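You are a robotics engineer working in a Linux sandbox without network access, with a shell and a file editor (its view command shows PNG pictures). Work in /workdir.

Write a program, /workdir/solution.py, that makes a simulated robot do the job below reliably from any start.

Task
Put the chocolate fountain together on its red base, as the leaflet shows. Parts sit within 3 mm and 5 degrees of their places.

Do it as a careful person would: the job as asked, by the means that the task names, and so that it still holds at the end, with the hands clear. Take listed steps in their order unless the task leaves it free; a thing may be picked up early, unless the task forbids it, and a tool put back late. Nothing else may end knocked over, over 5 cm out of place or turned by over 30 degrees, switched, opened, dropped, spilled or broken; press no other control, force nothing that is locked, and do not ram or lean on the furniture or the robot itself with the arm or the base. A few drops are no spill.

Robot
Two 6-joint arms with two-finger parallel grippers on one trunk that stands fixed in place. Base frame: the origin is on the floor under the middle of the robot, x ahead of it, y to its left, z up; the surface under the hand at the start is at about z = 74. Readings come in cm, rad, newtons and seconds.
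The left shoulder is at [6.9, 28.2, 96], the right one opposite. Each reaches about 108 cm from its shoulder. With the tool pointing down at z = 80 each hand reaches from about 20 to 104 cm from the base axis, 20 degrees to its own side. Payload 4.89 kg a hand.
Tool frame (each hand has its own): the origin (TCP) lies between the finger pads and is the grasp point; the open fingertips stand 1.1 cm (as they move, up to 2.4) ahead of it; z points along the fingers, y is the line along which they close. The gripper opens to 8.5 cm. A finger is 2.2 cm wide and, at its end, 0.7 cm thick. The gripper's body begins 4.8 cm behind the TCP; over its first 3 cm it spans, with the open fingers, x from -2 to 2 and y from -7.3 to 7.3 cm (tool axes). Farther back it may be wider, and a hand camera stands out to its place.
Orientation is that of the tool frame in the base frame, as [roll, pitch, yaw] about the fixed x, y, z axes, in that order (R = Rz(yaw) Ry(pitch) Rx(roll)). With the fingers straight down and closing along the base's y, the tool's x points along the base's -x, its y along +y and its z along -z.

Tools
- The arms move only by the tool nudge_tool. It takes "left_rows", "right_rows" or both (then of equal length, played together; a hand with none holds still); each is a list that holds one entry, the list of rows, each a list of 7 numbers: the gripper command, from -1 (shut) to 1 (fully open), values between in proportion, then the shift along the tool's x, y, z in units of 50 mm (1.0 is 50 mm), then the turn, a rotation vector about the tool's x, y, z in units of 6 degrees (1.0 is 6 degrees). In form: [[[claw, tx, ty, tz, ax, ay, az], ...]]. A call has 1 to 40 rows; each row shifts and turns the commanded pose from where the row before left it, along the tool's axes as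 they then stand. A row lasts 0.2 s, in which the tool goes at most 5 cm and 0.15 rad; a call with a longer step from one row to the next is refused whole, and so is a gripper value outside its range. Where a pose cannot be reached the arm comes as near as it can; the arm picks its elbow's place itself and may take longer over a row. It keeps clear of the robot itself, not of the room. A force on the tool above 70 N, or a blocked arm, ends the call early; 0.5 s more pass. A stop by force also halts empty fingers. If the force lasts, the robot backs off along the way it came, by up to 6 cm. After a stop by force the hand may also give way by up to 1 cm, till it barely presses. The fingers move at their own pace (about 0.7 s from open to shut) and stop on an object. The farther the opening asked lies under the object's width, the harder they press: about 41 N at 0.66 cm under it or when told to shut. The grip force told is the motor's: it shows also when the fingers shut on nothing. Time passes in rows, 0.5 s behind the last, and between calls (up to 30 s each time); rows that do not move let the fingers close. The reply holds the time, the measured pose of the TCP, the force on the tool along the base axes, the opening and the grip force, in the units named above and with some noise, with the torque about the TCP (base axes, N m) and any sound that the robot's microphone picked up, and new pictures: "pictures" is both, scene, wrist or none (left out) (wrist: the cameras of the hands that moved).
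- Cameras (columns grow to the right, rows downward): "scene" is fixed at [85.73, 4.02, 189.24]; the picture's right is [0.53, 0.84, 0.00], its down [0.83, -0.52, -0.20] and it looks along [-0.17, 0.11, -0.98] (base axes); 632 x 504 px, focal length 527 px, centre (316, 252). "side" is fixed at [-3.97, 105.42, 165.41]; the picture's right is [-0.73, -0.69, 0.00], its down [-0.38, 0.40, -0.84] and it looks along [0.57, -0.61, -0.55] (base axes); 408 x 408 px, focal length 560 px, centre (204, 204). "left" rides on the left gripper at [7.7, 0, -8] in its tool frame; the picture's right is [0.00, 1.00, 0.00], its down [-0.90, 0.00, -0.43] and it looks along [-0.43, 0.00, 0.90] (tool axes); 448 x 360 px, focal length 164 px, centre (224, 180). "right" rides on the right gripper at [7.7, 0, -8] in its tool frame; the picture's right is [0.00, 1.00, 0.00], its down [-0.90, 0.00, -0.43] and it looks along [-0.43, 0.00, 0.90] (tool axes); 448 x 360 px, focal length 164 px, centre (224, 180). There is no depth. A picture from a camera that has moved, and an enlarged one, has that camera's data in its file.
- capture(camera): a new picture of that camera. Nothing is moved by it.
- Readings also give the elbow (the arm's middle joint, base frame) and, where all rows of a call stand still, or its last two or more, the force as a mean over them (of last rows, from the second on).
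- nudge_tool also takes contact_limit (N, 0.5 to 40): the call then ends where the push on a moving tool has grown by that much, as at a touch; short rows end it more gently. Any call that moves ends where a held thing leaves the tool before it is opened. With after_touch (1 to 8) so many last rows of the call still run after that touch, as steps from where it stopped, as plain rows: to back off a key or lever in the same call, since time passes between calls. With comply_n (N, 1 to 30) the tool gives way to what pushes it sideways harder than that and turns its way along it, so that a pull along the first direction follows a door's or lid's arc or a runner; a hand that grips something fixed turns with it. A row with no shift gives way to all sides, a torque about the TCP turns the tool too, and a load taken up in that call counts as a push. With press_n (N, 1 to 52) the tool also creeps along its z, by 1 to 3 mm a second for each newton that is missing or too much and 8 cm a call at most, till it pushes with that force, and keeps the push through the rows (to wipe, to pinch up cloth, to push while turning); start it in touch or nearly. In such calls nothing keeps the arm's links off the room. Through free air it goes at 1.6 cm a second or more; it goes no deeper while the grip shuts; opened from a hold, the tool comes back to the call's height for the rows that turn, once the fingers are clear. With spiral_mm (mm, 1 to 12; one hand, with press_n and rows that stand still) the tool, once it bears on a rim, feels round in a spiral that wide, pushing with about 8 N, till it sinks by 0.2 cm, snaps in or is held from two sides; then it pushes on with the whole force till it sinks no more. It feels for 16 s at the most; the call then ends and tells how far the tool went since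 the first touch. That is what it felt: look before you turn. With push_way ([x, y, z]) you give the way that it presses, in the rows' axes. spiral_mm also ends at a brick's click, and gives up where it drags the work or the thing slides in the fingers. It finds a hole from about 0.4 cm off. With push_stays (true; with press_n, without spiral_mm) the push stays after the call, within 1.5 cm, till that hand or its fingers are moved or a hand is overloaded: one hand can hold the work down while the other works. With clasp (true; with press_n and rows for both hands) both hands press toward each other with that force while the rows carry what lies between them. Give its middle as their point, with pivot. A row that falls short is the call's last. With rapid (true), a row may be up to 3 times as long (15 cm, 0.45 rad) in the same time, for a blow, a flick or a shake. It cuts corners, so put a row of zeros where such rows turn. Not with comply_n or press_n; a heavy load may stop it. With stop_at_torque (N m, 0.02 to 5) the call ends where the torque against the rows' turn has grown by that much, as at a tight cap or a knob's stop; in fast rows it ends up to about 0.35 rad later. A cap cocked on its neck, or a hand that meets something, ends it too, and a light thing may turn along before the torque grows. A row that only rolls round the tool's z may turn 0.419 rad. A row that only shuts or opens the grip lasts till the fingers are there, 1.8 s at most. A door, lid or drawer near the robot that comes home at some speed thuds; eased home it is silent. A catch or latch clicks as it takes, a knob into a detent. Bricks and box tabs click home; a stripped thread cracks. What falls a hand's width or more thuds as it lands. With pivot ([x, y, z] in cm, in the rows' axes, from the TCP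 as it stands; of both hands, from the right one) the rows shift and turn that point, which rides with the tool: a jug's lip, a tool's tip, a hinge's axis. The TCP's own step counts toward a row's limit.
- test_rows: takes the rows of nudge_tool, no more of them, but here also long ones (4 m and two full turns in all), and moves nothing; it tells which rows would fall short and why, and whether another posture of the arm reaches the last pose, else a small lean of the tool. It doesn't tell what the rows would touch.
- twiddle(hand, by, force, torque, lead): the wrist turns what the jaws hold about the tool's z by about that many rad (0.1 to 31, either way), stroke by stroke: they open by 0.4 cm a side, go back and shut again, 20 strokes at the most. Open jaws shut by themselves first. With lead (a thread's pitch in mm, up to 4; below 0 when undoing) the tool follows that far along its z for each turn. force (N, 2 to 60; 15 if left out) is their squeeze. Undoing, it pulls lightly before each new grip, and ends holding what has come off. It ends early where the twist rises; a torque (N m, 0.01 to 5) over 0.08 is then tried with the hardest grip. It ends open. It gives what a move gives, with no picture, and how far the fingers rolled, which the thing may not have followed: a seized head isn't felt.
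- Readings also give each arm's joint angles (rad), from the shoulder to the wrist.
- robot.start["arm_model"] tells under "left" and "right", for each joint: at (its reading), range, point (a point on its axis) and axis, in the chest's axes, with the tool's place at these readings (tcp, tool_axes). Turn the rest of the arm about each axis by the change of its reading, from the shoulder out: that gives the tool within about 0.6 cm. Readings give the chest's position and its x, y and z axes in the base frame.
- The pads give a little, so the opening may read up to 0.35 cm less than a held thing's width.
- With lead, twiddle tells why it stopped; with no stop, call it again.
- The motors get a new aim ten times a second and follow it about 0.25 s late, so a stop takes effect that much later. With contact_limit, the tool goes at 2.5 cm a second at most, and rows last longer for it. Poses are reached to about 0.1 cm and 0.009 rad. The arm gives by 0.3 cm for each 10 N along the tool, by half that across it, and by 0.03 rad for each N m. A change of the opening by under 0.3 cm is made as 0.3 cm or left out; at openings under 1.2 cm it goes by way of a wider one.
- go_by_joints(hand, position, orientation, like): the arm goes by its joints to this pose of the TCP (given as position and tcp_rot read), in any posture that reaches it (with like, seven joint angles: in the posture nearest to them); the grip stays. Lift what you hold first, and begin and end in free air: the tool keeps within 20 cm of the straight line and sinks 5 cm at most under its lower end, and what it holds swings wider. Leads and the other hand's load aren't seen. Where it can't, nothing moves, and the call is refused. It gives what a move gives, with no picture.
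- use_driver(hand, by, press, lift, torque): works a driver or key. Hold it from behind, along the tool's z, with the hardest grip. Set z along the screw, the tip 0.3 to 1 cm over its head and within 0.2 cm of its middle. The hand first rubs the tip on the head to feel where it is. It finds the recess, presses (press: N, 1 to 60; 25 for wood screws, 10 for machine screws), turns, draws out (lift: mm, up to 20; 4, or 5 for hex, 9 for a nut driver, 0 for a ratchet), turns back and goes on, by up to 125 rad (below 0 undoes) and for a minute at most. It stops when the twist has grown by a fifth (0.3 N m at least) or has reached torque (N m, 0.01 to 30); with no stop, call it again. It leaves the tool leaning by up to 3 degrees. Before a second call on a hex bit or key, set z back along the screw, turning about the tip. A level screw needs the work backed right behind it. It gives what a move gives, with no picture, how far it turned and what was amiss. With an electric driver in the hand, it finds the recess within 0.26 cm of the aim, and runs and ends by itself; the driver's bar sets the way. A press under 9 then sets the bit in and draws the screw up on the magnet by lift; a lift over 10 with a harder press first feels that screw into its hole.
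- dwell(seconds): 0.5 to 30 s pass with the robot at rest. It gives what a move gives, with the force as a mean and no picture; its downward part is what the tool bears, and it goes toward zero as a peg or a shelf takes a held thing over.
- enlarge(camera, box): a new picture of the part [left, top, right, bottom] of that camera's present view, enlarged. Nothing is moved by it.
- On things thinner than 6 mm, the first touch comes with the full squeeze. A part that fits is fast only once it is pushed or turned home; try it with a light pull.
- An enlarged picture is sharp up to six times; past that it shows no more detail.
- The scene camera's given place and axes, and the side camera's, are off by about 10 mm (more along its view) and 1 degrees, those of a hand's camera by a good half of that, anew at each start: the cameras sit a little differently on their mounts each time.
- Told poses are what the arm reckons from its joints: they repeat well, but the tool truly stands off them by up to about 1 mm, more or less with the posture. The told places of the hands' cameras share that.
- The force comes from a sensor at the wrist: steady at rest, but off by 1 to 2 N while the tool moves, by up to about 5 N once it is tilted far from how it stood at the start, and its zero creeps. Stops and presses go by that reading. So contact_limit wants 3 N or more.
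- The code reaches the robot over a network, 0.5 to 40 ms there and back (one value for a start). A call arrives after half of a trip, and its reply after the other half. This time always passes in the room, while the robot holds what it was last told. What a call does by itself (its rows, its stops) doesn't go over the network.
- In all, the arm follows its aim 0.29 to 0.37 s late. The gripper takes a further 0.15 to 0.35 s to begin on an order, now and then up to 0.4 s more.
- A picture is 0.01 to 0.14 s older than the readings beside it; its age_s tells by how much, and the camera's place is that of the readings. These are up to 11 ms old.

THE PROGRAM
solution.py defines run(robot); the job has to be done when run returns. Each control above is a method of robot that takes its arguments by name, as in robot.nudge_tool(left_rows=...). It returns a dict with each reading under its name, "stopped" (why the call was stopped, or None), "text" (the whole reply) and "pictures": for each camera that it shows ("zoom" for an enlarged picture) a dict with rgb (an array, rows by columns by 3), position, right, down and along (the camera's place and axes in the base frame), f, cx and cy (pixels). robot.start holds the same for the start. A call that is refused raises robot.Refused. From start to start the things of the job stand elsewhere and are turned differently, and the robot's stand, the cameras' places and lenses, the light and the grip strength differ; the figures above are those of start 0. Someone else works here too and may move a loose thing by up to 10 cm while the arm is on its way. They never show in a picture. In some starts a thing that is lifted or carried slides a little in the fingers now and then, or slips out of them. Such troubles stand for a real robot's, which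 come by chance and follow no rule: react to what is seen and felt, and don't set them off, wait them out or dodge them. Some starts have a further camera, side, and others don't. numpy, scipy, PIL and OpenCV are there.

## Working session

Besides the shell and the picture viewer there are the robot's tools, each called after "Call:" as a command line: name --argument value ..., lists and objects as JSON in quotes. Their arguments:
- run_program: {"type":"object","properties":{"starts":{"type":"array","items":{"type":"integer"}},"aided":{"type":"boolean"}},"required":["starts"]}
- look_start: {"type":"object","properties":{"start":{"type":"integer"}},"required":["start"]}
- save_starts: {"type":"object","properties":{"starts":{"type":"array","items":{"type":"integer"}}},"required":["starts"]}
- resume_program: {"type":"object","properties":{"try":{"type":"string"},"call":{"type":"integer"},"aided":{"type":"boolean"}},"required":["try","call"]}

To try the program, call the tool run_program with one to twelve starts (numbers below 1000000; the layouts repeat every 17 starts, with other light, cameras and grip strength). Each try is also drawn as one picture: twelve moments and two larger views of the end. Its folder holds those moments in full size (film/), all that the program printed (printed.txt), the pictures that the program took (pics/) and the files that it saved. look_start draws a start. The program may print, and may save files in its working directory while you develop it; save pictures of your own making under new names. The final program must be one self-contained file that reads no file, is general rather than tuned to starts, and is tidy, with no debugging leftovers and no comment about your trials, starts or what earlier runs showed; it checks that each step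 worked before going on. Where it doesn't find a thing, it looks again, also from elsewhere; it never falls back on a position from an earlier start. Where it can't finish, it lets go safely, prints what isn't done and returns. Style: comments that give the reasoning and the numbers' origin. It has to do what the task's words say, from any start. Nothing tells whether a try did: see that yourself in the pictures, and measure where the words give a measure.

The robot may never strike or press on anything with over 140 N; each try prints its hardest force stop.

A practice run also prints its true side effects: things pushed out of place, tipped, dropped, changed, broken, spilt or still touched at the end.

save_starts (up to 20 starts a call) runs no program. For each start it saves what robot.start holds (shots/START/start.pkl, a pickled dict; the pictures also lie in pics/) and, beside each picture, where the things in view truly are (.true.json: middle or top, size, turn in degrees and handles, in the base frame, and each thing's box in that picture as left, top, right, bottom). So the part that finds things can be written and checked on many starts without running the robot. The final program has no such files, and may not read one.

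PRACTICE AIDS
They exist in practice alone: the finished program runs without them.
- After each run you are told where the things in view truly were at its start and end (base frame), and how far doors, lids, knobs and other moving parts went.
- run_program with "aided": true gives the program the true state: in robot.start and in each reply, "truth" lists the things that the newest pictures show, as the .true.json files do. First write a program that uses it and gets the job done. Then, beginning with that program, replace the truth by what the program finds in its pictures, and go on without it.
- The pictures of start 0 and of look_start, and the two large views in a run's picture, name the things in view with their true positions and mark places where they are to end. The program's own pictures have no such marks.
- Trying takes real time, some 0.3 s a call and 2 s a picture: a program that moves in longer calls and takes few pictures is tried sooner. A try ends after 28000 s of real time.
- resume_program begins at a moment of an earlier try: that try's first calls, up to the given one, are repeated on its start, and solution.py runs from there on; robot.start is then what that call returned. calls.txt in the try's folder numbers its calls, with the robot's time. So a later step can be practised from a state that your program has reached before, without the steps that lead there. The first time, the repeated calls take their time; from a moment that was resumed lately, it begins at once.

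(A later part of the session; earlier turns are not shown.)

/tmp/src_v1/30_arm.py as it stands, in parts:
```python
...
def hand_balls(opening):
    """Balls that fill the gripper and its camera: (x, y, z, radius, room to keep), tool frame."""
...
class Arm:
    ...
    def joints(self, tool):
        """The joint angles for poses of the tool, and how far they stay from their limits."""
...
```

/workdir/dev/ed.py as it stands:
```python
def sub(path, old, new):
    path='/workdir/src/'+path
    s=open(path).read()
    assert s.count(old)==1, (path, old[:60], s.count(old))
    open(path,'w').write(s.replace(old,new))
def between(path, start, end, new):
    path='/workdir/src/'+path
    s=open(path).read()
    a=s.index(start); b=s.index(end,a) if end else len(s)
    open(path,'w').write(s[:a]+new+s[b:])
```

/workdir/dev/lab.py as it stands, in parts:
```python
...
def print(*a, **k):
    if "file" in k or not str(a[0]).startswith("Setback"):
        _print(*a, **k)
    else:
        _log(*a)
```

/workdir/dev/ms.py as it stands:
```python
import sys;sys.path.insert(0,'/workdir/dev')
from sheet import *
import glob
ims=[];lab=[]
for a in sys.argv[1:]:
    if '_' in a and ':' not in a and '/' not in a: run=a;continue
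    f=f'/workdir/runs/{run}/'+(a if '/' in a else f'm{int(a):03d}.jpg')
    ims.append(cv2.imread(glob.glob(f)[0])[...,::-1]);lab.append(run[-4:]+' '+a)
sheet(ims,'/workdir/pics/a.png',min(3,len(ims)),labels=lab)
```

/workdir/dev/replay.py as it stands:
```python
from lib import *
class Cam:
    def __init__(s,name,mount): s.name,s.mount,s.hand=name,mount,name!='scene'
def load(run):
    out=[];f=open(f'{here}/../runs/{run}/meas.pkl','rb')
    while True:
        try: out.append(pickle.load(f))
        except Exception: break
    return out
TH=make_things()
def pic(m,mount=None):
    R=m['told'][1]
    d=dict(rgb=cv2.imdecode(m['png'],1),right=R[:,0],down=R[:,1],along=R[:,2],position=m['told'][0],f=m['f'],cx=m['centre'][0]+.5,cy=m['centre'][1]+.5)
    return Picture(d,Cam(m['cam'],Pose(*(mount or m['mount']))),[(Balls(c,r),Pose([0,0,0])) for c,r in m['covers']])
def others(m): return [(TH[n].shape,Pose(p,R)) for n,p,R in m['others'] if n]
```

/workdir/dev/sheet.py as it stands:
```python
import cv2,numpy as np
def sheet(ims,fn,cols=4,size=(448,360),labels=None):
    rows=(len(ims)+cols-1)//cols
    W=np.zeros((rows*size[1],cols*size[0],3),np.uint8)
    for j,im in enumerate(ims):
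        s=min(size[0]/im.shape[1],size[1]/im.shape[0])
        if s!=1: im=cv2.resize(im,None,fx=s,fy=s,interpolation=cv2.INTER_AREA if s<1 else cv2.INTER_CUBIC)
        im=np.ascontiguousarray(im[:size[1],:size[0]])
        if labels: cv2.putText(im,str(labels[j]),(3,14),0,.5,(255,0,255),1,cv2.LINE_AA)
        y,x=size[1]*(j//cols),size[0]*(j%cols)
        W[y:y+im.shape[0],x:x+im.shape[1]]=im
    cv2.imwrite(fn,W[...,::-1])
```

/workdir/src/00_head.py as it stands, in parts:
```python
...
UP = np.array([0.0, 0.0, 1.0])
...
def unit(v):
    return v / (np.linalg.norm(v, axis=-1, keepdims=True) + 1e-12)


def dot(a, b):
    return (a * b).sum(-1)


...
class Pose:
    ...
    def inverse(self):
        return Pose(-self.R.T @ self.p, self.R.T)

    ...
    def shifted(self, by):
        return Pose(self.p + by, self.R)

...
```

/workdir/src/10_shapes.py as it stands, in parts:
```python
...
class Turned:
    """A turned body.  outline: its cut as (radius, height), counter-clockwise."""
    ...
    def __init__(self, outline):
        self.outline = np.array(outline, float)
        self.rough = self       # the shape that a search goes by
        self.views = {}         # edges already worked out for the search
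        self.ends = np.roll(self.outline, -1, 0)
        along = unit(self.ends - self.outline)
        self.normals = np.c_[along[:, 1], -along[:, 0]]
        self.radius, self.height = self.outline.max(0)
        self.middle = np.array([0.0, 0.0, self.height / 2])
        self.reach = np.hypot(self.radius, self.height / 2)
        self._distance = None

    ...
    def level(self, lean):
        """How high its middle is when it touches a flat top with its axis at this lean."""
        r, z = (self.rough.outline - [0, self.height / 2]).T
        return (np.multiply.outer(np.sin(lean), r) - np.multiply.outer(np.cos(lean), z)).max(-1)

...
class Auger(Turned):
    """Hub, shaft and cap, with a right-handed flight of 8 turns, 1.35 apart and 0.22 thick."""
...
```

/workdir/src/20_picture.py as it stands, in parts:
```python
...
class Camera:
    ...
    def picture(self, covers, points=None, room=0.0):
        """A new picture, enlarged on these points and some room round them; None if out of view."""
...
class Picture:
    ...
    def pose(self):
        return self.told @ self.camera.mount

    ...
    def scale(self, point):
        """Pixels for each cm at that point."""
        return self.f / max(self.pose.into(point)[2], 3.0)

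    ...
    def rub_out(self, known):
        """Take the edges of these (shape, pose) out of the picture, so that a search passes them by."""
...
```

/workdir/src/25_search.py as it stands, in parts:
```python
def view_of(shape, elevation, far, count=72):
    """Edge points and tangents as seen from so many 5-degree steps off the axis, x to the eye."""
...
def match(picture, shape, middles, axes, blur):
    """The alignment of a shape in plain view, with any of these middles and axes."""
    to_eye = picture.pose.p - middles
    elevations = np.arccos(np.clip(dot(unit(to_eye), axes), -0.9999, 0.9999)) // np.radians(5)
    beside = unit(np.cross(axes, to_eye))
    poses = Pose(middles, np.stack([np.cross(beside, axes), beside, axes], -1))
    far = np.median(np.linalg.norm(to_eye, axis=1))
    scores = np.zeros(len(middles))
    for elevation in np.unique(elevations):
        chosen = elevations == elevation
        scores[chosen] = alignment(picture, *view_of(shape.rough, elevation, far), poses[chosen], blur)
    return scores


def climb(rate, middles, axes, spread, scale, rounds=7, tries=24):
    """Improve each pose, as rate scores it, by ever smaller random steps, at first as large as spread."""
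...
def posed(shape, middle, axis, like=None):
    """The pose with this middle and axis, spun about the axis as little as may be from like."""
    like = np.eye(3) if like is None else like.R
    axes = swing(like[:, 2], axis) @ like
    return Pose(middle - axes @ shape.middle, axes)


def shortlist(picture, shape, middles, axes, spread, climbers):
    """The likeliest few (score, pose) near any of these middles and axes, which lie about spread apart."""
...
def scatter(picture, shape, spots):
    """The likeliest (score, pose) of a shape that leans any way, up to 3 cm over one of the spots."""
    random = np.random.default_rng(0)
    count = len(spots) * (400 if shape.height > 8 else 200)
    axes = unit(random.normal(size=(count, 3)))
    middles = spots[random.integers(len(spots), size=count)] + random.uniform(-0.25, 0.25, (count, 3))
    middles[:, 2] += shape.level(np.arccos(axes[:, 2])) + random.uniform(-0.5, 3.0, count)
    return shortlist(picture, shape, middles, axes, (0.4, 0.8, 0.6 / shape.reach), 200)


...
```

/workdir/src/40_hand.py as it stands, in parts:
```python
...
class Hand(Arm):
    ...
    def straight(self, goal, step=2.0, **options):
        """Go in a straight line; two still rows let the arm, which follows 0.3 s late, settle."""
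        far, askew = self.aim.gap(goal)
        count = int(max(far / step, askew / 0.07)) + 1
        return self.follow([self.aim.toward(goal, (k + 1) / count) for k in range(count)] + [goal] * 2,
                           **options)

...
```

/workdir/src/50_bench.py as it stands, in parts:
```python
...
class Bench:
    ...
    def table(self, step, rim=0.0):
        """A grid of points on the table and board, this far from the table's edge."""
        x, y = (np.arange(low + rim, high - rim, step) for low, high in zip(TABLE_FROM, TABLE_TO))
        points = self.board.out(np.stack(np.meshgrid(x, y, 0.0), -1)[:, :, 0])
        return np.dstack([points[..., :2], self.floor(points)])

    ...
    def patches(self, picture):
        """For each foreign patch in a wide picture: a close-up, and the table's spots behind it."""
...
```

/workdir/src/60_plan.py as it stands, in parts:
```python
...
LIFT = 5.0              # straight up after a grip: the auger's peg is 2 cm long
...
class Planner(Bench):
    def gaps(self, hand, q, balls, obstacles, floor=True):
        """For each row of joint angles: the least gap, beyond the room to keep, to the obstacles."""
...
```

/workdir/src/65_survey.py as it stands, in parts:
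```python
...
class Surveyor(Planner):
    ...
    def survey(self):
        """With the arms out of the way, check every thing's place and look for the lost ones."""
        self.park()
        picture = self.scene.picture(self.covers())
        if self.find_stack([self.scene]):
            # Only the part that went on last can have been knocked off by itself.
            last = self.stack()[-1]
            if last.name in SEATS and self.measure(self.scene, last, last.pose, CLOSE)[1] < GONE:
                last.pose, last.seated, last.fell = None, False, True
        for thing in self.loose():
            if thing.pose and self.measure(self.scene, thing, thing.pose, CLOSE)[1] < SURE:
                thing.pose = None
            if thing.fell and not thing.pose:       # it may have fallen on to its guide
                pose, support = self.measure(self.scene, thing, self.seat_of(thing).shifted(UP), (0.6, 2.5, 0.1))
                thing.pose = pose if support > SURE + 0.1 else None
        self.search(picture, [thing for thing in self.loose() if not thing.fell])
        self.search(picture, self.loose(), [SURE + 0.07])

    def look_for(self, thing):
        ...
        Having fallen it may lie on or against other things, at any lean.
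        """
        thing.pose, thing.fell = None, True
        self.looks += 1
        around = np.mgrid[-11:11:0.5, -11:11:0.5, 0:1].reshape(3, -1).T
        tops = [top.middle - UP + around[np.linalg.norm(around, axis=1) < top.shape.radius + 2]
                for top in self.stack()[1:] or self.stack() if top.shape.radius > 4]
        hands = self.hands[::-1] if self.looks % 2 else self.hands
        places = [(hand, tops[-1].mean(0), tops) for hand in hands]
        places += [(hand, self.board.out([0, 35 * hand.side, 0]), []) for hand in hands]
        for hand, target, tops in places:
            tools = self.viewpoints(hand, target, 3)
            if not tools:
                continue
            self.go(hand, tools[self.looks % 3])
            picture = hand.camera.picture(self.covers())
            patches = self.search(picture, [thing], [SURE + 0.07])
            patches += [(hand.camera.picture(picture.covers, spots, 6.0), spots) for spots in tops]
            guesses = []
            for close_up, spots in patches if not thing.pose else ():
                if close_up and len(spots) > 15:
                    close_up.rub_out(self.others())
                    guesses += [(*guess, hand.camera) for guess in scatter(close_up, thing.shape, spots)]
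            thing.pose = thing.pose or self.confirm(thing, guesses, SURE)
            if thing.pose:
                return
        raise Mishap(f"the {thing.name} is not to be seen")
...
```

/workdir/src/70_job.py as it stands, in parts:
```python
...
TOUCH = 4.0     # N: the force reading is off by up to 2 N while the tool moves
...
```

```bash
cd /workdir; L=runs/015_start128/log.txt; awk '/LAB drop auger/{f=1} f&&/gave up/{exit} f' $L | grep "auger\|rows" | grep -v "s=0\.[0-3]" | cut -c1-200 | head -40; grep -n "arm was" -B6 -A4 runs/015_start124/log.txt | cut -c1-220;  grep -n "arm was" -B3 -A4 $L | cut -c1-220
```

```text
[ 273.2 c188] LAB drop auger stack [73.97 12.4  96.55] lean 0.0 stack [74.82 14.84]
[ 274.7 c189]    left 1 rows  at [ 73.63  12.5  105.13] off [-0.08  1.01 -0.47]mm rot [-2.08 -0.72 -0.92] F [-0.1 -0.5  0. ] open 3.39  
[ 276.4 c190]    left 5 rows  at [ 73.5   12.6  107.12] off [-0.3   0.65 -0.49]mm rot [-0.43  0.42 -0.92] F [-0.4 -0.8 -0.7] open 3.39  
[ 278.3 c191]    left 6 rows  at [ 73.08  13.1  114.1 ] off [-0.72  0.87 -0.43]mm rot [-2.08 -0.72 -0.92] F [-0.3 -0.9 -0.1] open 3.39  
[ 278.3 c191] Setback: lab auger stack.
[ 283.6 c192]    left 21 rows  at [ 29.92  62.06 111.84] off [-0.8  0.6 -1.6]mm rot [-1.46 -3.85  1.59] F [ 0.6 -1.1  0.5] open 3.35  
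[ 283.6 c202] LOOK_FOR auger
[ 295.9 c203]    left 27 rows  at [65.24 -0.47 99.91] off [ 0.    0.49 -0.9 ]mm rot [-1.04 -0.8  -1.26] F [ 0.4  0.9 -0.5] open 3.35  
[ 295.9 c210]   scatter auger 64 cpu 0.5 [(0.45, [60.1, 0.2, 73.5], 1.7), (0.44, [59.9, -1.0, 75.6], 1.8)] TRUE ([73.7, 12.2, 90.2], 0)
[ 295.9 c210]   scatter auger 1623 cpu 4.0 [(0.67, [83.5, 13.2, 88.4], 1.1), (0.66, [84.1, 13.4, 87.6], 2.1)] TRUE ([73.7, 12.2, 90.2], 0)
[ 295.9 c211]   m107 left auger s=0.83 n=86 sp=0.5 mid=[83.78 13.03 88.33] d=[ 0.25 -0.15 -0.03] ax=[-67.06 -57.03  47.44] ERR [10.08  0.83 -1.87] tilt 0
[ 295.9 c212]   m108 left auger s=0.83 n=89 sp=0.5 mid=[84.31 13.38 87.98] d=[ 0.21 -0.07  0.33] ax=[ 67.9   55.67 -47.85] ERR [10.61  1.18 -2.22] tilt 0
[ 295.9 c213]   m109 left auger s=0.85 n=84 sp=0.5 mid=[85.14 14.22 87.18] d=[ 0.17 -0.22  0.52] ax=[-64.63 -57.69  49.95] ERR [11.44  2.02 -3.02] tilt 0
[ 295.9 c214]   m110 left auger s=0.80 n=96 sp=0.5 mid=[81.96 11.56 89.54] d=[ 0.26 -0.26  0.7 ] ax=[-68.15 -57.25  45.59] ERR [ 8.26 -0.64 -0.66] tilt 0
[ 317.6 c215]    left 27 rows  at [ 29.97  62.02 111.9 ] off [-0.3  0.2 -1. ]mm rot [-1.22 -1.03 -1.41] F [ 0.1 -0.4  0.1] open 3.35  
[ 324.3 c216]    right 28 rows  at [ 56.6   15.47 100.34] off [-0.29  1.42  3.4 ]mm rot [ 5.45  1.95 -1.36] F [ 1.5  1.6 -0.9] open 8.50  
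[ 324.3 c218]   scatter auger 1623 cpu 3.6 [(0.68, [78.5, 22.2, 89.0], 1.1), (0.66, [72.7, 21.2, 91.6], 1.1)] TRUE ([73.7, 12.2, 90.2], 0)
[ 324.3 c219]   m111 right auger s=0.83 n=143 sp=0.5 mid=[78.11 22.07 89.17] d=[-0.34 -0.16  0.2 ] ax=[-90.26 -10.13  41.85] ERR [ 4.41  9.87 -1.03] tilt 0
[ 324.3 c220]   m112 right auger s=0.82 n=172 sp=0.5 mid=[72.57 21.18 91.57] d=[-0.1  -0.03 -0.01] ax=[-89.62  -5.81  43.99] ERR [-1.13  8.98  1.37] tilt 0
[ 324.3 c221]   m113 right auger s=0.82 n=147 sp=0.5 mid=[81.22 22.43 87.27] d=[ 0.1  -0.05 -0.29] ax=[ 88.5    9.6  -45.55] ERR [ 7.52 10.23 -2.93] tilt 0
[ 324.3 c222]   m114 right auger s=0.82 n=155 sp=0.5 mid=[78.75 22.13 88.53] d=[-0.18 -0.23 -0.24] ax=[ 88.5   10.6  -45.33] ERR [ 5.05  9.93 -1.67] tilt 0
[ 324.3 c223]   m115 right auger s=0.80 n=153 sp=0.5 mid=[75.6  22.02 90.3 ] d=[ 0.06 -0.21  0.01] ax=[-89.69 -13.23  42.19] ERR [1.9  9.82 0.1 ] tilt 0
[ 324.3 c224]   m116 right auger s=0.75 n=120 sp=0.5 mid=[80.73 22.39 88.08] d=[-0.08  0.3   0.03] ax=[-91.6   -9.61  38.95] ERR [ 7.03 10.19 -2.12] tilt 0
[ 341.7 c225]    right 28 rows  at [ 30.01 -61.92 112.08] off [0.1 0.8 0.8]mm rot [ 2.75 -2.32 -1.59] F [0.4 0.  0.4] open 8.50  
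[ 345.9 c226]    left 16 rows  at [76.54 54.5  99.91] off [-0.02  0.41 -0.9 ]mm rot [-0.01  3.31  2.4 ] F [-0.4 -0.9  0.8] open 3.35  
[ 345.9 c231]   scatter auger 36 cpu 0.3 [(0.36, [98.0, 66.8, 77.8], 1.2), (0.34, [101.3, 69.4, 77.1], 1.5)] TRUE ([73.7, 12.2, 90.2], 0)
[ 360.1 c237]    left 16 rows  at [ 30.    62.02 111.88] off [-0.   0.2 -1.2]mm rot [ 3.03 -2.68 -2.41] F [ 0.9 -0.4  0.3] open 3.35  
[ 365.3 c238]    right 21 rows  at [ 66.49  -8.72 100.3 ] off [-0.01  0.91  3.  ]mm rot [ 6.66  3.59 -1.66] F [ 1.7 -0.7 -0.6] open 8.50  
[ 365.3 c247]   scatter auger 31 cpu 0.3 [(0.61, [107.8, -4.8, 79.1], 0.9), (0.53, [109.3, -5.5, 77.3], 1.1)] TRUE ([73.7, 12.2, 90.2], 0)
[ 365.3 c247]   scatter auger 159 cpu 0.5 [(0.42, [61.3, -17.2, 77.2], 1.3), (0.41, [60.9, -11.5, 80.6], 2.2)] TRUE ([73.7, 12.2, 90.2], 0)
[ 365.3 c247] MISHAP in look_for the auger is not to be seen
[ 365.3 c247] Setback: the auger is not to be seen.
[ 379.6 c248]    right 21 rows  at [ 30.04 -61.96 112.09] off [0.4 0.4 0.9]mm rot [8.78 1.76 2.39] F [-0.3  0.3  0.3] open 8.50  
[ 379.6 c258] LOOK_FOR auger
[ 391.6 c259]    right 25 rows  at [ 63.16   3.46 101.72] off [-0.36  0.49  2.84]mm rot [ 3.75  0.92 -2.4 ] F [ 0.5  0.9 -0.2] open 8.50  
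[ 391.6 c264]   scatter auger 52 cpu 0.3 [(0.41, [77.4, 71.2, 79.8], 0.8), (0.41, [79.3, 74.0, 74.5], 1.7)] TRUE ([73.7, 12.2, 90.2], 0)
[ 391.6 c264]   scatter auger 1623 cpu 3.7 [(0.59, [78.7, 11.6, 91.3], 2.1), (0.56, [83.7, 14.8, 88.4], 1.1)] TRUE ([73.7, 12.2, 90.2], 0)
[ 391.6 c265]   m141 right auger s=0.78 n=192 sp=0.5 mid=[78.3  11.17 91.55] d=[-0.42 -0.4   0.25] ax=[ 70.78  49.66 -50.23] ERR [ 4.6  -1.03  1.35] tilt 0
[ 391.6 c266]   m142 right auger s=0.80 n=121 sp=0.5 mid=[83.67 14.8  88.05] d=[-0.04  0.04 -0.33] ax=[-68.88 -49.85  52.64] ERR [ 9.97  2.6  -2.15] tilt 0
[ 391.6 c267]   m143 right auger s=0.82 n=147 sp=0.5 mid=[80.04 12.17 90.83] d=[-0.2   0.21 -0.  ] ax=[-74.18 -47.42  47.43] ERR [ 6.34 -0.03  0.63] tilt 0
570-[ 754.5 c468] CHECK_NEIGHBOURS left  medium tier
571-[ 756.2 c469]    left 5 rows  at [67.34 39.32 87.57] off [-0.4   0.7  -1.03]mm rot [-4.19 -2.39  0.26] F [ 1.7  5.9 -2.8] open 0.42  miss [   1.02 -227.74   74.69]
572-[ 756.2 c470]   m219 left medium tier s=0.18 n=228 sp=0.25 mid=[65.78 32.99 85.51] d=[-0.78  0.2   0.28] ax=[-31.51 -63.69  70.36] ERR [-1.52 -0.81  1.81] tilt 68
573-[ 756.2 c471]   m220 left medium tier s=0.26 n=264 sp=0.5 mid=[66.78 33.99 84.42] d=[ 0.22  1.19 -0.8 ] ax=[-37.57 -77.83  50.3 ] ERR [-0.52  0.19  0.72] tilt 68
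574-[ 756.2 c473]   m221 left medium tier s=0.91 n=254 sp=0.6 mid=[67.46 33.77 83.7 ] d=[-0.2  -0.64 -0.36] ax=[-32.22 -86.7   38.01] ERR [ 0.16 -0.03  0.  ] tilt 68
575-[ 760.8 c474]    left 8 rows  at [67.47 39.62 84.13] off [0.49 3.44 8.11]mm rot [  3.5  -16.26  10.65] F [ 1.7  7.1 -3.9] open 0.42  miss [  -0.74 -230.53  101.17]
576:[ 762.0 c475]    STOPPED stopped in row 4 (left hand): the arm was blocked (hand on something outside); the commanded pose is now the measured one
577-[ 762.0 c475]    left 12 rows {'contact_limit': 4.0} at [67.74 39.63 84.1 ] off [ 3.19  3.54 30.81]mm rot [  5.16 -17.65  12.23] F [ 1.7  6.1 -2.8] open 0.42 stopped in row 4 (left ha miss [  -3.56 -230.64  101.6 ]
578-[ 763.2 c476]    left 1 rows  at [67.75 39.69 84.02] off [ 0.1  0.6 -0.8]mm rot [ 0.51 -2.16  2.3 ] F [ 2.   7.1 -3.4] open 2.58  
579-[ 768.0 c477]    left 17 rows {'contact_limit': 12.0} at [68.26 44.7  79.36] off [-0.26  1.   -1.4 ]mm rot [-9.7   9.48 -2.05] F [-0.5  4.   2.9] open 3.08  
580-[ 768.8 c478]    left 1 rows  at [68.26 44.7  79.36] off [-0.26  1.   -1.4 ]mm rot [-9.7   9.48 -2.05] F [-0.6  4.4  2.8] open 3.08  
668-[ 949.6 c595]   m333 left large tier s=0.30 n=268 sp=0.25 mid=[51.95 12.34 85.03] d=[-0.48 -0.07 -0.35] ax=[ 2.86 74.97 66.11] ERR [0.05 0.44 0.83] tilt 58
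669-[ 949.6 c596]   m334 left large tier s=0.87 n=257 sp=0.5 mid=[52.09 12.02 84.26] d=[-0.34 -0.39 -1.12] ax=[ 4.47 84.65 53.05] ERR [0.19 0.12 0.06] tilt 58
670-[ 952.6 c597]    left 6 rows  at [50.    4.88 84.26] off [ 0.99 -0.72 -0.77]mm rot [-1.92  0.96  0.03] F [ 0.9  2.8 -0.6] open 0.47  miss [221.87  23.43  64.6 ]
671:[ 954.9 c598]    STOPPED stopped in row 9 (left hand): the arm was blocked (hand on something outside); the commanded pose is now the measured one
672-[ 954.9 c598]    left 12 rows {'contact_limit': 4.0} at [50.13  4.8  83.73] off [ 2.29 -1.52 16.93]mm rot [-8.35 -4.57 -3.42] F [ 0.6  1.5 -4. ] open 0.47 stopped in row 9 (left ha miss [220.18  24.45  70.26]
673-[ 956.8 c599]    left 1 rows  at [50.17  4.76 83.72] off [ 0.4 -0.4 -0.1]mm rot [-1.59  1.46  1.42] F [ 1.2  2.5 -0.5] open 2.61  
674-[ 960.9 c600]    left 17 rows {'contact_limit': 12.0} at [48.55  0.03 78.48] off [ 0.14 -0.31 -0.2 ]mm rot [-3.17 -0.39  3.9 ] F [ 0.5  1.9 -0.1] open 2.61  
675-[ 961.8 c601]    left 1 rows  at [48.55  0.03 78.48] off [ 0.14 -0.31 -0.2 ]mm rot [-1.19 -1.34  4.32] F [0.1 1.8 0. ] open 2.61  
```

```bash
cd /workdir/dev; python3 - <<'E'
from ed import *
between('70_job.py','        tool = posed(thing.shape, pose.out(thing.shape.middle), pose.z, thing.pose) @','        if grip.width < 1:','''        # Make up for its turning in the fingers, unless the wrist would then meet the table.
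        exact = posed(thing.shape, pose.out(thing.shape.middle), pose.z, thing.pose) @ hand.held.inverse()
        if self.gaps(hand, hand.joints(exact)[0], hand_balls(hand.opening), self.others(thing)) > 0:
            tool = exact
        hand.straight(tool.shifted(LIFT * UP))
        hand.straight(tool.shifted(-0.8 * UP), 0.3, contact_limit=TOUCH)
''')
E
cat > t_scatter.py <<'E'
from replay import *
from multiprocessing import Pool
def recs(run):
    out=[];f=open(f'../runs/{run}/scatter.pkl','rb')
    while True:
        try: out.append(pickle.load(f))
        except Exception: return out
def one(a):
    run,k,m=a;p=pic(m);sh=TH[m['name']].shape;p.rub_out(others(m));t=time.time()
    r=scatter(p,sh,m['spots']);c=np.array(m['truth']['centre'])
    return f"{run[-3:]}/{k} {m['name']} tilt {m['truth']['tilt']} n={len(m['spots'])} "+' '.join(f"{s:.2f}/{np.linalg.norm(q.out(sh.middle)-c):.1f}" for s,q in r)+f' {time.time()-t:.0f}s'
jobs=[]
for r in sorted(glob.glob('../runs/*/scatter.pkl')):
    run=r.split('/')[-2]
    for k,m in enumerate(recs(run)):
        if m['truth'] and np.linalg.norm(m['spots'][:,:2]-m['truth']['centre'][:2],axis=1).min()<1.5 and m['truth']['centre'][2]>70: jobs.append((run,k,m))
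if __name__=='__main__':
    for l in Pool(2).map(one,jobs): print(l)
E
python3 t_scatter.py; cd ..; python3 dev/ms.py 015_start128 107 111 141
```

```text
124/2 column tilt 4 n=1623 0.34/0.8 0.31/12.6 0.30/7.4 0.30/14.1 0.30/9.3 0.29/13.6 4s
125/1 basin tilt 43 n=1179 0.78/0.1 0.60/19.6 0.55/18.1 0.55/15.7 0.53/22.1 0.52/18.6 1s
125/2 basin tilt 43 n=1153 0.39/3.0 0.31/12.5 0.31/7.6 0.28/9.9 0.27/5.2 0.27/10.5 1s
128/2 basin tilt 43 n=537 0.57/0.7 0.47/2.0 0.46/10.2 0.44/10.0 0.44/12.1 0.43/8.8 1s
128/3 basin tilt 43 n=1153 0.43/7.7 0.42/4.1 0.40/19.5 0.40/8.3 0.40/6.8 0.38/8.8 1s
128/5 auger tilt 0 n=1623 0.67/10.0 0.66/10.8 0.63/12.0 0.61/8.1 0.60/9.3 0.58/16.0 3s
128/6 auger tilt 0 n=1623 0.68/11.2 0.66/9.2 0.65/13.0 0.64/11.5 0.64/10.2 0.63/12.4 3s
128/11 auger tilt 0 n=1623 0.59/5.2 0.56/10.5 0.55/6.6 0.55/12.2 0.55/9.5 0.52/4.8 3s
128/14 auger tilt 0 n=1623 0.87/14.1 0.74/13.9 0.63/13.1 0.53/11.2 0.52/12.7 0.51/9.4 3s
128/17 auger tilt 0 n=1623 0.69/14.1 0.67/7.4 0.66/11.4 0.64/8.6 0.60/8.7 0.58/5.8 3s
128/18 auger tilt 0 n=1623 0.69/9.4 0.69/14.2 0.68/12.9 0.67/9.9 0.61/14.2 0.59/9.9 3s
128/21 auger tilt 0 n=1623 0.68/8.9 0.67/7.6 0.66/10.1 0.61/6.2 0.58/10.5 0.56/6.1 3s
128/27 auger tilt 0 n=1623 0.85/14.8 0.75/13.6 0.69/13.8 0.63/13.0 0.56/12.4 0.55/10.1 3s
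128/30 auger tilt 0 n=1623 0.60/11.8 0.59/6.6 0.59/5.6 0.59/7.8 0.57/4.3 0.57/9.3 3s
128/38 column tilt 90 n=1623 0.61/0.4 0.42/4.6 0.41/11.9 0.38/1.3 0.35/10.1 0.34/14.1 3s
```

View /workdir/pics/a.png

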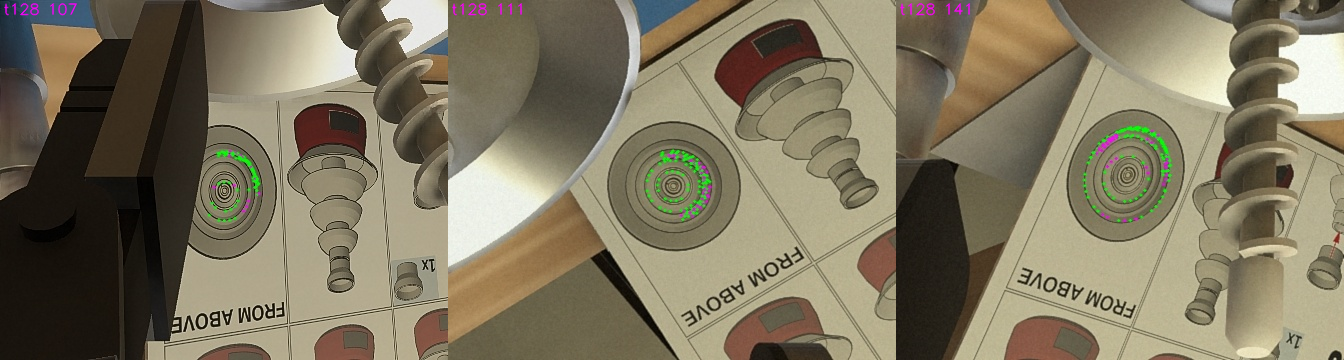

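```bash
cd /workdir/dev; cat > t_sc2.py <<'E'
from t_scatter import *
import t_scatter,lib
def variant(v):
    a=Auger()
    if v=='bare': a.rough=Turned(a.outline)
    if v=='full':
        b=Auger();a.rough=b
    return a
def one(x):
    (run,k,m),v=x;p=pic(m);p.rub_out(others(m));sh=variant(v);c=np.array(m['truth']['centre'])
    mids=c+np.random.default_rng(0).normal(size=(20,3))*.2
    s0=climb(partial(match,p,sh),mids,np.tile(UP,(20,1)),(.2,.3,.03),p.scale(c))[2].max()
    random = np.random.default_rng(0);spots=m['spots']
    count = len(spots) * 400
    axes = unit(random.normal(size=(count, 3)));axes[::8]=UP
    middles = spots[random.integers(len(spots), size=count)] + random.uniform(-0.25, 0.25, (count, 3))
    middles[:, 2] += Auger().level(np.arccos(axes[:, 2])) + random.uniform(-0.5, 3.0, count)
    keep=np.abs(dot(axes,unit(middles-p.pose.p)))<.85
    r=shortlist(p, sh, middles[keep], axes[keep], (0.4, 0.8, 0.6 / sh.reach), 200)
    return f"{k} {v} true {s0:.2f} | "+' '.join(f"{s:.2f}/{np.linalg.norm(q.out(sh.middle)-c):.1f}" for s,q in r)
if __name__=='__main__':
    J=[j for j in jobs if j[2]['name']=='auger']
    for l in Pool(2).map(one,[(j,v) for v in ('rough','bare','full') for j in J]): print(l)
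    ims=[cv2.resize(pic(j[2]).rgb[...,::-1],None,fx=.7,fy=.7) for j in J[:8]]
    cv2.imwrite('../pics/a.png',np.vstack([np.hstack(ims[:4]),np.hstack(ims[4:8])]))
E
python3 t_sc2.py
```

```text
5 rough true 0.31 | 0.55/14.1 0.50/6.4 0.50/14.7 0.49/8.9 0.49/14.8 0.48/10.2
6 rough true 0.22 | 0.43/12.3 0.41/10.4 0.38/11.6 0.38/7.7 0.38/9.1 0.37/9.5
11 rough true 0.30 | 0.37/15.1 0.35/12.6 0.34/15.4 0.34/4.1 0.33/9.0 0.32/2.0
14 rough true 0.21 | 0.48/10.2 0.46/14.8 0.46/7.3 0.45/8.8 0.45/12.1 0.44/9.0
17 rough true 0.28 | 0.61/9.0 0.55/10.7 0.54/11.0 0.46/13.6 0.45/8.3 0.45/11.7
18 rough true 0.21 | 0.45/12.6 0.41/10.0 0.39/11.2 0.37/7.2 0.37/9.4 0.36/11.6
21 rough true 0.37 | 0.51/10.9 0.50/8.5 0.49/14.2 0.49/10.9 0.49/10.1 0.47/12.8
27 rough true 0.19 | 0.51/10.2 0.46/8.3 0.45/8.4 0.44/10.5 0.44/14.6 0.44/13.1
30 rough true 0.30 | 0.37/14.7 0.36/12.7 0.35/10.4 0.34/11.3 0.33/13.1 0.33/14.6
5 bare true 0.33 | 0.42/11.1 0.41/14.0 0.38/10.3 0.36/12.9 0.36/14.2 0.36/12.7
6 bare true 0.22 | 0.46/13.5 0.44/12.7 0.43/15.6 0.42/11.4 0.41/10.6 0.41/12.3
11 bare true 0.24 | 0.50/12.7 0.48/7.9 0.46/12.3 0.46/9.9 0.46/11.0 0.44/4.3
14 bare true 0.16 | 0.52/13.0 0.51/13.7 0.49/11.5 0.49/15.0 0.46/12.5 0.45/16.2
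17 bare true 0.29 | 0.47/13.3 0.47/10.4 0.46/1.8 0.45/12.1 0.45/10.1 0.43/11.7
18 bare true 0.23 | 0.47/14.7 0.45/11.8 0.43/12.0 0.42/13.0 0.42/14.6 0.41/14.1
21 bare true 0.32 | 0.37/8.1 0.37/14.2 0.35/4.2 0.35/12.0 0.34/14.1 0.34/4.6
27 bare true 0.19 | 0.51/13.9 0.50/12.6 0.46/13.7 0.44/11.2 0.44/13.1 0.43/13.6
30 bare true 0.27 | 0.54/13.3 0.50/10.4 0.49/7.3 0.47/7.8 0.46/10.2 0.45/13.0
5 full true 0.46 | 0.43/0.4 0.42/10.9 0.40/9.4 0.39/11.1 0.39/12.8 0.36/8.7
6 full true 0.43 | 0.41/2.6 0.40/0.8 0.33/13.2 0.32/14.2 0.32/3.3 0.30/11.5
11 full true 0.46 | 0.45/1.7 0.43/0.3 0.33/2.2 0.31/2.7 0.31/3.8 0.30/8.6
14 full true 0.42 | 0.44/12.2 0.44/12.2 0.42/1.0 0.41/9.3 0.41/10.0 0.40/14.1
17 full true 0.35 | 0.42/12.2 0.38/8.6 0.38/7.6 0.38/9.4 0.37/9.1 0.37/10.6
18 full true 0.44 | 0.43/0.8 0.41/1.2 0.38/3.2 0.33/14.3 0.33/13.2 0.32/14.6
21 full true 0.47 | 0.44/1.0 0.39/7.3 0.39/1.4 0.37/7.6 0.36/9.7 0.36/12.0
27 full true 0.43 | 0.54/13.1 0.41/1.7 0.40/1.1 0.40/13.8 0.39/11.2 0.38/12.6
30 full true 0.48 | 0.47/0.6 0.38/1.4 0.35/5.9 0.35/3.1 0.35/2.2 0.35/3.4
```

View /workdir/pics/a.png

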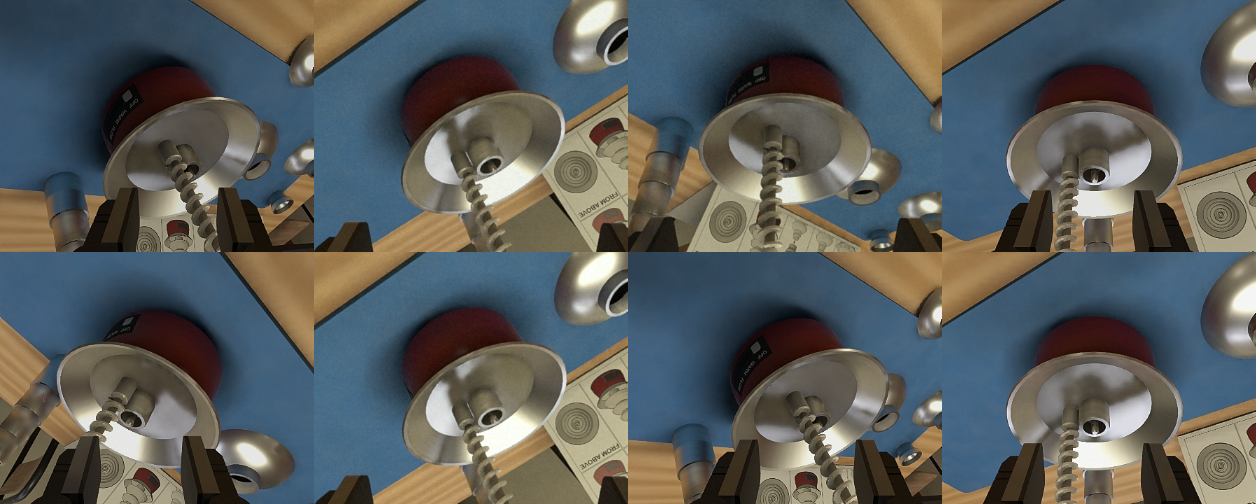

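```bash
cd /workdir/dev; python3 - <<'E'
from ed import *
sub('25_search.py','*view_of(shape.rough, elevation, far)','*view_of(shape, elevation, far)')
sub('25_search.py','''    axes = unit(random.normal(size=(count, 3)))
''','''    axes = unit(random.normal(size=(count, 3)))
    axes[::8] = UP
''')
sub('25_search.py','''    return shortlist(picture, shape, middles, axes, (0.4, 0.8, 0.6 / shape.reach), 200)''','''    # Seen end on, a long part is a few circles that fit too many things; another view has to find it.
    told = (np.abs(dot(axes, unit(middles - picture.pose.p))) < 0.85) | (shape.height < 8)
    return shortlist(picture, shape, middles[told], axes[told], (0.4, 0.8, 0.6 / shape.reach), 200)''')
sub('65_survey.py','''            patches += [(hand.camera.picture(picture.covers, spots, 6.0), spots) for spots in tops]
''','''            for spots in tops:
                frame = np.vstack([spots, spots + thing.shape.height * UP])
                patches.append((hand.camera.picture(picture.covers, frame, 4.0), spots))
''')
sub('65_survey.py','''        places = [(hand, tops[-1].mean(0), tops) for hand in hands]''','''        places = [(hand, tops[-1].mean(0) + thing.shape.middle, tops) for hand in hands]''')
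sub('10_shapes.py','''        self.rough = self       # the shape that a search goes by''','''        self.rough = self       # its shape without a flight''')
E
for r in 124:146:169 127:157:180; do IFS=: read a b c <<< $r; awk -v b=$b -v c=$c '{match($0,/c[0-9]+\]/);n=substr($0,RSTART+1,RLENGTH-2)+0} n>=b&&n<=c' ../runs/015_start$a/log.txt | grep "auger" | cut -c1-180; done; cat t_survey.py t_rest.py; cat survey_out.txt | cut -c1-200 | head -5
```

```text
[ 212.8 c146] LAB drop auger stack [62.44  3.94 96.54] lean 0.0 stack [66.59  9.9 ]
[ 217.6 c149] Setback: lab auger stack.
[ 223.4 c160]   m081 scene auger s=0.66 n=119 sp=0.6 mid=[67.44  9.59 90.05] d=[ 0.85 -0.33 -2.59] ax=[12.59 -6.54 98.99] ERR [24.74  3.09 14.95] tilt 90
[ 223.4 c160] PLAN auger
[ 223.4 c160] FETCH left auger 
[ 237.8 c161] CHECK_NEIGHBOURS left  auger
[ 240.7 c164]   m082 left auger s=0.17 n=185 sp=0.6 mid=[66.46  9.88 89.69] d=[-0.97  0.29 -0.36] ax=[15.55 -8.54 98.41] ERR [23.76  3.38 14.59] tilt 90
[ 240.7 c165]   m083 left auger s=0.67 n=148 sp=1.5 mid=[65.38 10.53 91.22] d=[-2.06  0.94  1.17] ax=[-6.75  3.08 99.72] ERR [22.68  4.03 16.12] tilt 90
[ 247.1 c168]   m084 left auger s=0.16 n=194 sp=0.25 mid=[65.07 10.59 91.04] d=[-0.31  0.06 -0.18] ax=[-6.81  3.04 99.72] ERR [22.37  4.09 15.94] tilt 90
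[ 247.1 c169]   m085 left auger s=0.21 n=178 sp=0.6 mid=[64.94 10.63 91.01] d=[-0.44  0.1  -0.21] ax=[-7.97  5.02 99.56] ERR [22.24  4.13 15.91] tilt 90
[ 247.1 c169] MISHAP in fetch the left hand does not see the auger
[ 247.1 c169] Setback: the left hand does not see the auger.
[ 208.5 c157] LAB drop auger transit [ 55.66 -32.37  91.09] lean 0.01 stack [65.45 -2.75]
[ 213.3 c160] Setback: lab auger transit.
[ 218.9 c171]   m085 scene auger s=0.66 n=142 sp=0.6 mid=[66.34 -2.58 89.61] d=[ 0.82  0.33 -3.03] ax=[15.01  3.63 98.8 ] ERR [ 5.14 21.42 13.51] tilt 90
[ 218.9 c171] PLAN auger
[ 218.9 c171] FETCH right auger 
[ 234.0 c172] CHECK_NEIGHBOURS right  auger
[ 236.5 c175]   m086 right auger s=0.46 n=185 sp=0.6 mid=[64.74 -3.23 89.37] d=[-1.59 -0.65 -0.24] ax=[-3.67  1.63 99.92] ERR [ 3.54 20.77 13.27] tilt 90
[ 236.5 c176]   m087 right auger s=0.61 n=141 sp=1.5 mid=[64.64 -3.16 89.96] d=[-1.69 -0.58  0.35] ax=[-3.44  0.82 99.94] ERR [ 3.44 20.84 13.86] tilt 90
[ 242.9 c179]   m088 right auger s=0.18 n=212 sp=0.25 mid=[64.14 -3.25 89.74] d=[-0.5  -0.09 -0.22] ax=[-3.58 -0.29 99.94] ERR [ 2.94 20.75 13.64] tilt 90
[ 242.9 c180]   m089 right auger s=0.31 n=181 sp=0.6 mid=[63.07 -3.73 89.53] d=[-1.57 -0.57 -0.43] ax=[-20.32  -3.54  97.85] ERR [ 1.87 20.27 13.43] tilt 90
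[ 242.9 c180] MISHAP in fetch the right hand does not see the auger
[ 242.9 c180] Setback: the right hand does not see the auger.
from fake import *
ims=[];log=[]
_m=Bench.measure
def m(self,cam,thing,exp,spread):
    r=_m(self,cam,thing,exp,spread);log.append((thing.name,r[0].out(thing.shape.middle),angle(r[0].z,UP),r[1]));return r
Bench.measure=m
for i in map(int,sys.argv[1:] or range(17)):
    f=Fake(i);b=Bench(f);tr=truth(i);tr['stand']={'centre':np.array(tr['auger']['centre'])-[0,0,7.1],'tilt':0}
    for h in b.hands: h.q=h.joints(h.rest)[0]
    p=b.scene.picture(b.covers());b.board=find_board(p);L=b.things['leaflet'];t=time.time()
    L.pose=find_leaflet(p,L.shape,b.colours(p)[1],b.board)
    out=f"{i} leaf {(L.pose.p-tr['leaflet']['centre'])[:2].round(0) if 'leaflet' in tr else b.board.into(L.pose.p)[:2].round(0)} {turn_vector(L.pose.R)[2]:.2f}"
    log.clear();b.search(p,[b.things[n] for n in BY_SIZE])
    for n in BY_SIZE:
        T=b.things[n]
        out+=f" |{n[:3]}"
        for _,mid,a,s in [l for l in log if l[0][:len(n)]==n]:
            ok=np.linalg.norm((mid-tr[n]['centre'])[:2])<4.5 and abs(np.degrees(a)-tr[n]['tilt'])<15
            out+=f" {'' if ok else 'x'}{s*100:.0f}"
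        if T.pose is None or np.linalg.norm(T.middle-tr[n]['centre'])>4.5: out+=' MISS'
    print(out,round(time.time()-t),f.n,flush=True)
    im=draw(p,b.others(L),spacing=4)
    cv2.polylines(im,[p.project(L.pose.out(L.shape.face(np.array([-1,1,1,-1]),np.array([0,0,1,1])))).astype(np.int32)],True,(255,0,0));ims.append(im)
sheet(ims,'../pics/a.png',5,(400,320),sys.argv[1:] or list(range(17)))
from replay import *
import re
class B(Bench):
    def __init__(s): s.things=make_things()
    def others(s,*but): return s.oth
def board(i):
    t=truth(i%17).get('board')
    if not t: return None
    return Pose([*t['centre'][:2],74],turn(np.radians(t.get('turn',t.get('turned',t.get('yaw')))+90)*UP))
for d in sorted(glob.glob('../runs/009_*')+glob.glob('../runs/010_*')):
    run=d.split('/')[-1];i=int(run.split('start')[1]);b=B();b.board=board(i)
    if b.board is None: continue
    out=run
    for k,m in enumerate(load(run)):
        tr=m['truth']
        if m['cam']=='scene' or not tr or m['name'] not in SEATS or m['spread'][0]>1 or m['support']<.3: continue
        T=b.things[m['name']];pose=Pose(*m['pose'])
        if tr['centre'][2]-T.shape.level(np.radians(tr['tilt']))>75.3+.6*(m['name']=='auger'): continue
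        b.oth=others(m);p=pic(m);p.camera.view=lambda:p;new=b.settled(T,pose,p.camera)
        e=[(np.linalg.norm(q.out(T.shape.middle)-tr['centre']),abs(np.degrees(angle(q.z,UP))-tr['tilt'])) for q in(pose,new)]
        if max(e[0][0],e[1][0])>.3 or max(e[0][1],e[1][1])>2.5: out+=f"\n   m{k+1} {m['name']} s{m['support']:.2f} tilt{tr['tilt']} {np.round(e,2).tolist()} {'KEPT'*(new is pose)}"
    if '\n' in out: print(out)
0 leaf [26. 30.] -0.01 |bas 84 |bas 71 |lar 83 |med 77 |sma 98 |col 94 |cro 89 |aug 80 12 16
1 leaf [28. 25.] 0.04 |bas 86 |bas 88 |lar 99 |med 98 |sma 98 |col 96 |cro 80 |aug 73 10 17
2 leaf [3. 1.] -0.02 |bas 90 |bas 86 |lar 100 |med 94 |sma 98 |col 69 |cro 94 |aug 84 11 18
3 leaf [28. 30.] 0.04 |bas 82 |bas 64 |lar 98 |med 97 |sma 97 |col 69 |cro 88 |aug 79 8 14
4 leaf [ 2. -1.] -0.04 |bas 85 |bas 93 |lar 98 |med 96 |sma 96 |col 91 |cro 89 |aug 74 9 16
```

```bash
cd /workdir/dev; python3 - <<'E'
from ed import *
sub('65_survey.py','''            if thing.fell and not thing.pose:       # it may have fallen on to its guide
''','''            # It may have fallen on to its guide.  A long part would show end on there, and be mistaken.
            if thing.fell and not thing.pose and thing.shape.height < 8:
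''')
E
for r in 124:169:200 127:180:215; do IFS=: read a b c <<< $r; awk -v b=$b -v c=$c '{match($0,/c[0-9]+\]/);n=substr($0,RSTART+1,RLENGTH-2)+0} n>=b&&n<=c' ../runs/015_start$a/log.txt | grep "auger" | cut -c1-180 | head -14; done; (python3 t_survey.py 0 1 2 3 4 5 6 7 8 & python3 t_survey.py 9 10 11 12 13 14 15 16; wait) | sed 's/leaf.*|col/col/'
```

```text
[ 247.1 c169]   m085 left auger s=0.21 n=178 sp=0.6 mid=[64.94 10.63 91.01] d=[-0.44  0.1  -0.21] ax=[-7.97  5.02 99.56] ERR [22.24  4.13 15.91] tilt 90
[ 247.1 c169] MISHAP in fetch the left hand does not see the auger
[ 247.1 c169] Setback: the left hand does not see the auger.
[ 254.6 c180]   m093 scene auger s=0.04 n=121 sp=0.25 mid=[65.83 10.31 91.13] d=[ 0.45 -0.22 -0.09] ax=[-10.56   5.67  99.28] ERR [23.13  3.81 16.03] tilt 90
[ 254.6 c181]   m094 scene auger s=0.69 n=112 sp=0.6 mid=[67.44  9.57 89.94] d=[ 0.86 -0.34 -2.7 ] ax=[12.52 -7.32 98.94] ERR [24.74  3.07 14.84] tilt 90
[ 254.6 c181] LOOK_FOR auger
[ 267.7 c186]   m095 right auger s=0.91 n=100 sp=0.5 mid=[42.73  6.44 75.18] d=[ 0.13  0.03 -0.09] ax=[96.07 27.6  -2.89] ERR [ 0.03 -0.06  0.08] tilt 90
[ 267.7 c187]   m096 right auger s=0.39 n=95 sp=0.5 mid=[42.63  6.35 75.19] d=[-0.19 -0.3  -0.66] ax=[-96.28 -26.76  -3.77] ERR [-0.07 -0.15  0.09] tilt 90
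[ 267.7 c188]   m097 right auger s=0.04 n=58 sp=0.5 mid=[ 89.45 -36.89  75.26] d=[-0.08 -0.09  0.12] ax=[-27.99  95.97  -2.43] ERR [ 46.75 -43.39   0.16] tilt 90
[ 267.7 c189]   m098 right auger s=0.02 n=62 sp=0.5 mid=[ 91.1  -38.87  74.49] d=[-0.05 -0.07  0.21] ax=[-26.36  96.39  -3.74] ERR [ 48.4  -45.37  -0.61] tilt 90
[ 267.7 c190]   m099 right auger s=0.13 n=227 sp=0.5 mid=[42.77  9.05 80.47] d=[-0.06 -0.42 -0.65] ax=[ 0.54 11.49 99.34] ERR [0.07 2.55 5.37] tilt 90
[ 267.7 c191]   m100 right auger s=0.18 n=253 sp=0.5 mid=[40.48  7.17 80.74] d=[ 0.18 -0.47 -0.61] ax=[-7.31 22.17 97.24] ERR [-2.22  0.67  5.64] tilt 90
[ 267.7 c192] PLAN auger
[ 267.7 c192] FETCH left auger 
[ 242.9 c180]   m089 right auger s=0.31 n=181 sp=0.6 mid=[63.07 -3.73 89.53] d=[-1.57 -0.57 -0.43] ax=[-20.32  -3.54  97.85] ERR [ 1.87 20.27 13.43] tilt 90
[ 242.9 c180] MISHAP in fetch the right hand does not see the auger
[ 242.9 c180] Setback: the right hand does not see the auger.
[ 250.9 c191]   m097 scene auger s=0.06 n=152 sp=0.25 mid=[65.09 -2.95 89.88] d=[ 0.44  0.21 -0.08] ax=[-9.03 -2.68 99.56] ERR [ 3.89 21.05 13.78] tilt 90
[ 250.9 c192]   m098 scene auger s=0.58 n=142 sp=0.6 mid=[66.44 -2.73 89.71] d=[ 0.92  0.17 -2.93] ax=[15.55  3.9  98.71] ERR [ 5.24 21.27 13.61] tilt 90
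[ 250.9 c198]   m099 scene auger s=0.85 n=135 sp=0.5 mid=[ 61.29 -24.09  76.31] d=[ 0.06  0.08 -0.1 ] ax=[58.04 81.43  0.25] ERR [ 0.09 -0.09  0.21] tilt 90
[ 250.9 c199]   m100 scene auger s=0.00 n=132 sp=0.5 mid=[ 21.37 -40.31  76.11] d=[-0.01  0.02  0.  ] ax=[  4.27 -99.77   5.23] ERR [-39.83 -16.31   0.01] tilt 90
[ 250.9 c200]   m101 scene auger s=0.24 n=158 sp=0.5 mid=[ 59.98 -26.46  83.9 ] d=[-0.31 -0.28  0.65] ax=[ 8.5   7.81 99.33] ERR [-1.22 -2.46  7.8 ] tilt 90
[ 250.9 c201]   m102 scene auger s=0.02 n=126 sp=0.5 mid=[75.9  -2.89 74.69] d=[0.13 0.03 0.05] ax=[ 1.59 99.98 -0.82] ERR [14.7  21.11 -1.41] tilt 90
[ 250.9 c202]   m103 scene auger s=0.01 n=129 sp=0.5 mid=[75.99  0.11 76.22] d=[ 0.09  0.19 -0.02] ax=[ 1.24 99.99 -0.69] ERR [14.79 24.11  0.12] tilt 90
[ 250.9 c203]   m104 scene auger s=0.47 n=148 sp=0.5 mid=[ 61.18 -24.15  76.25] d=[-0.06 -0.04  0.11] ax=[-60.81 -79.37   1.6 ] ERR [-0.02 -0.15  0.15] tilt 90
[ 250.9 c203] LOOK_FOR auger
[ 272.2 c207]   m105 right auger s=0.70 n=80 sp=0.5 mid=[ 61.58 -23.88  75.93] d=[-0.46  0.19  0.43] ax=[57.21 82.02  0.01] ERR [ 0.38  0.12 -0.17] tilt 90
[ 272.2 c208]   m106 right auger s=0.68 n=81 sp=0.5 mid=[ 61.18 -24.34  76.04] d=[ 0.23 -0.5   0.37] ax=[-56.52 -82.44   2.89] ERR [-0.02 -0.34 -0.06] tilt 90
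9 col 88 |cro 95 |aug 81 9 15
0 col 95 |cro 89 |aug 80 9 16
10 col 83 |cro 89 |aug 73 8 16
1 col 96 |cro 82 |aug 72 9 17
11 col 79 |cro 93 |aug 82 9 16
2 col 69 |cro 93 |aug 82 10 18
12 col 92 |cro 88 |aug 80 9 16
3 col 70 |cro 89 |aug 79 7 14
4 col 91 |cro 89 |aug 72 8 16
13 col 90 |cro 96 |aug 76 10 19
5 col 75 |cro 88 |aug 73 8 15
14 col 65 |cro 93 |aug 72 7 16
15 col 89 |cro 88 |aug 82 8 14
6 col 92 |cro 92 |aug 82 11 18
7 col 86 |cro 89 |aug 71 8 16
16 col 85 |cro 87 |aug 75 11 18
8 col 92 |cro 68 |aug 78 10 18
```

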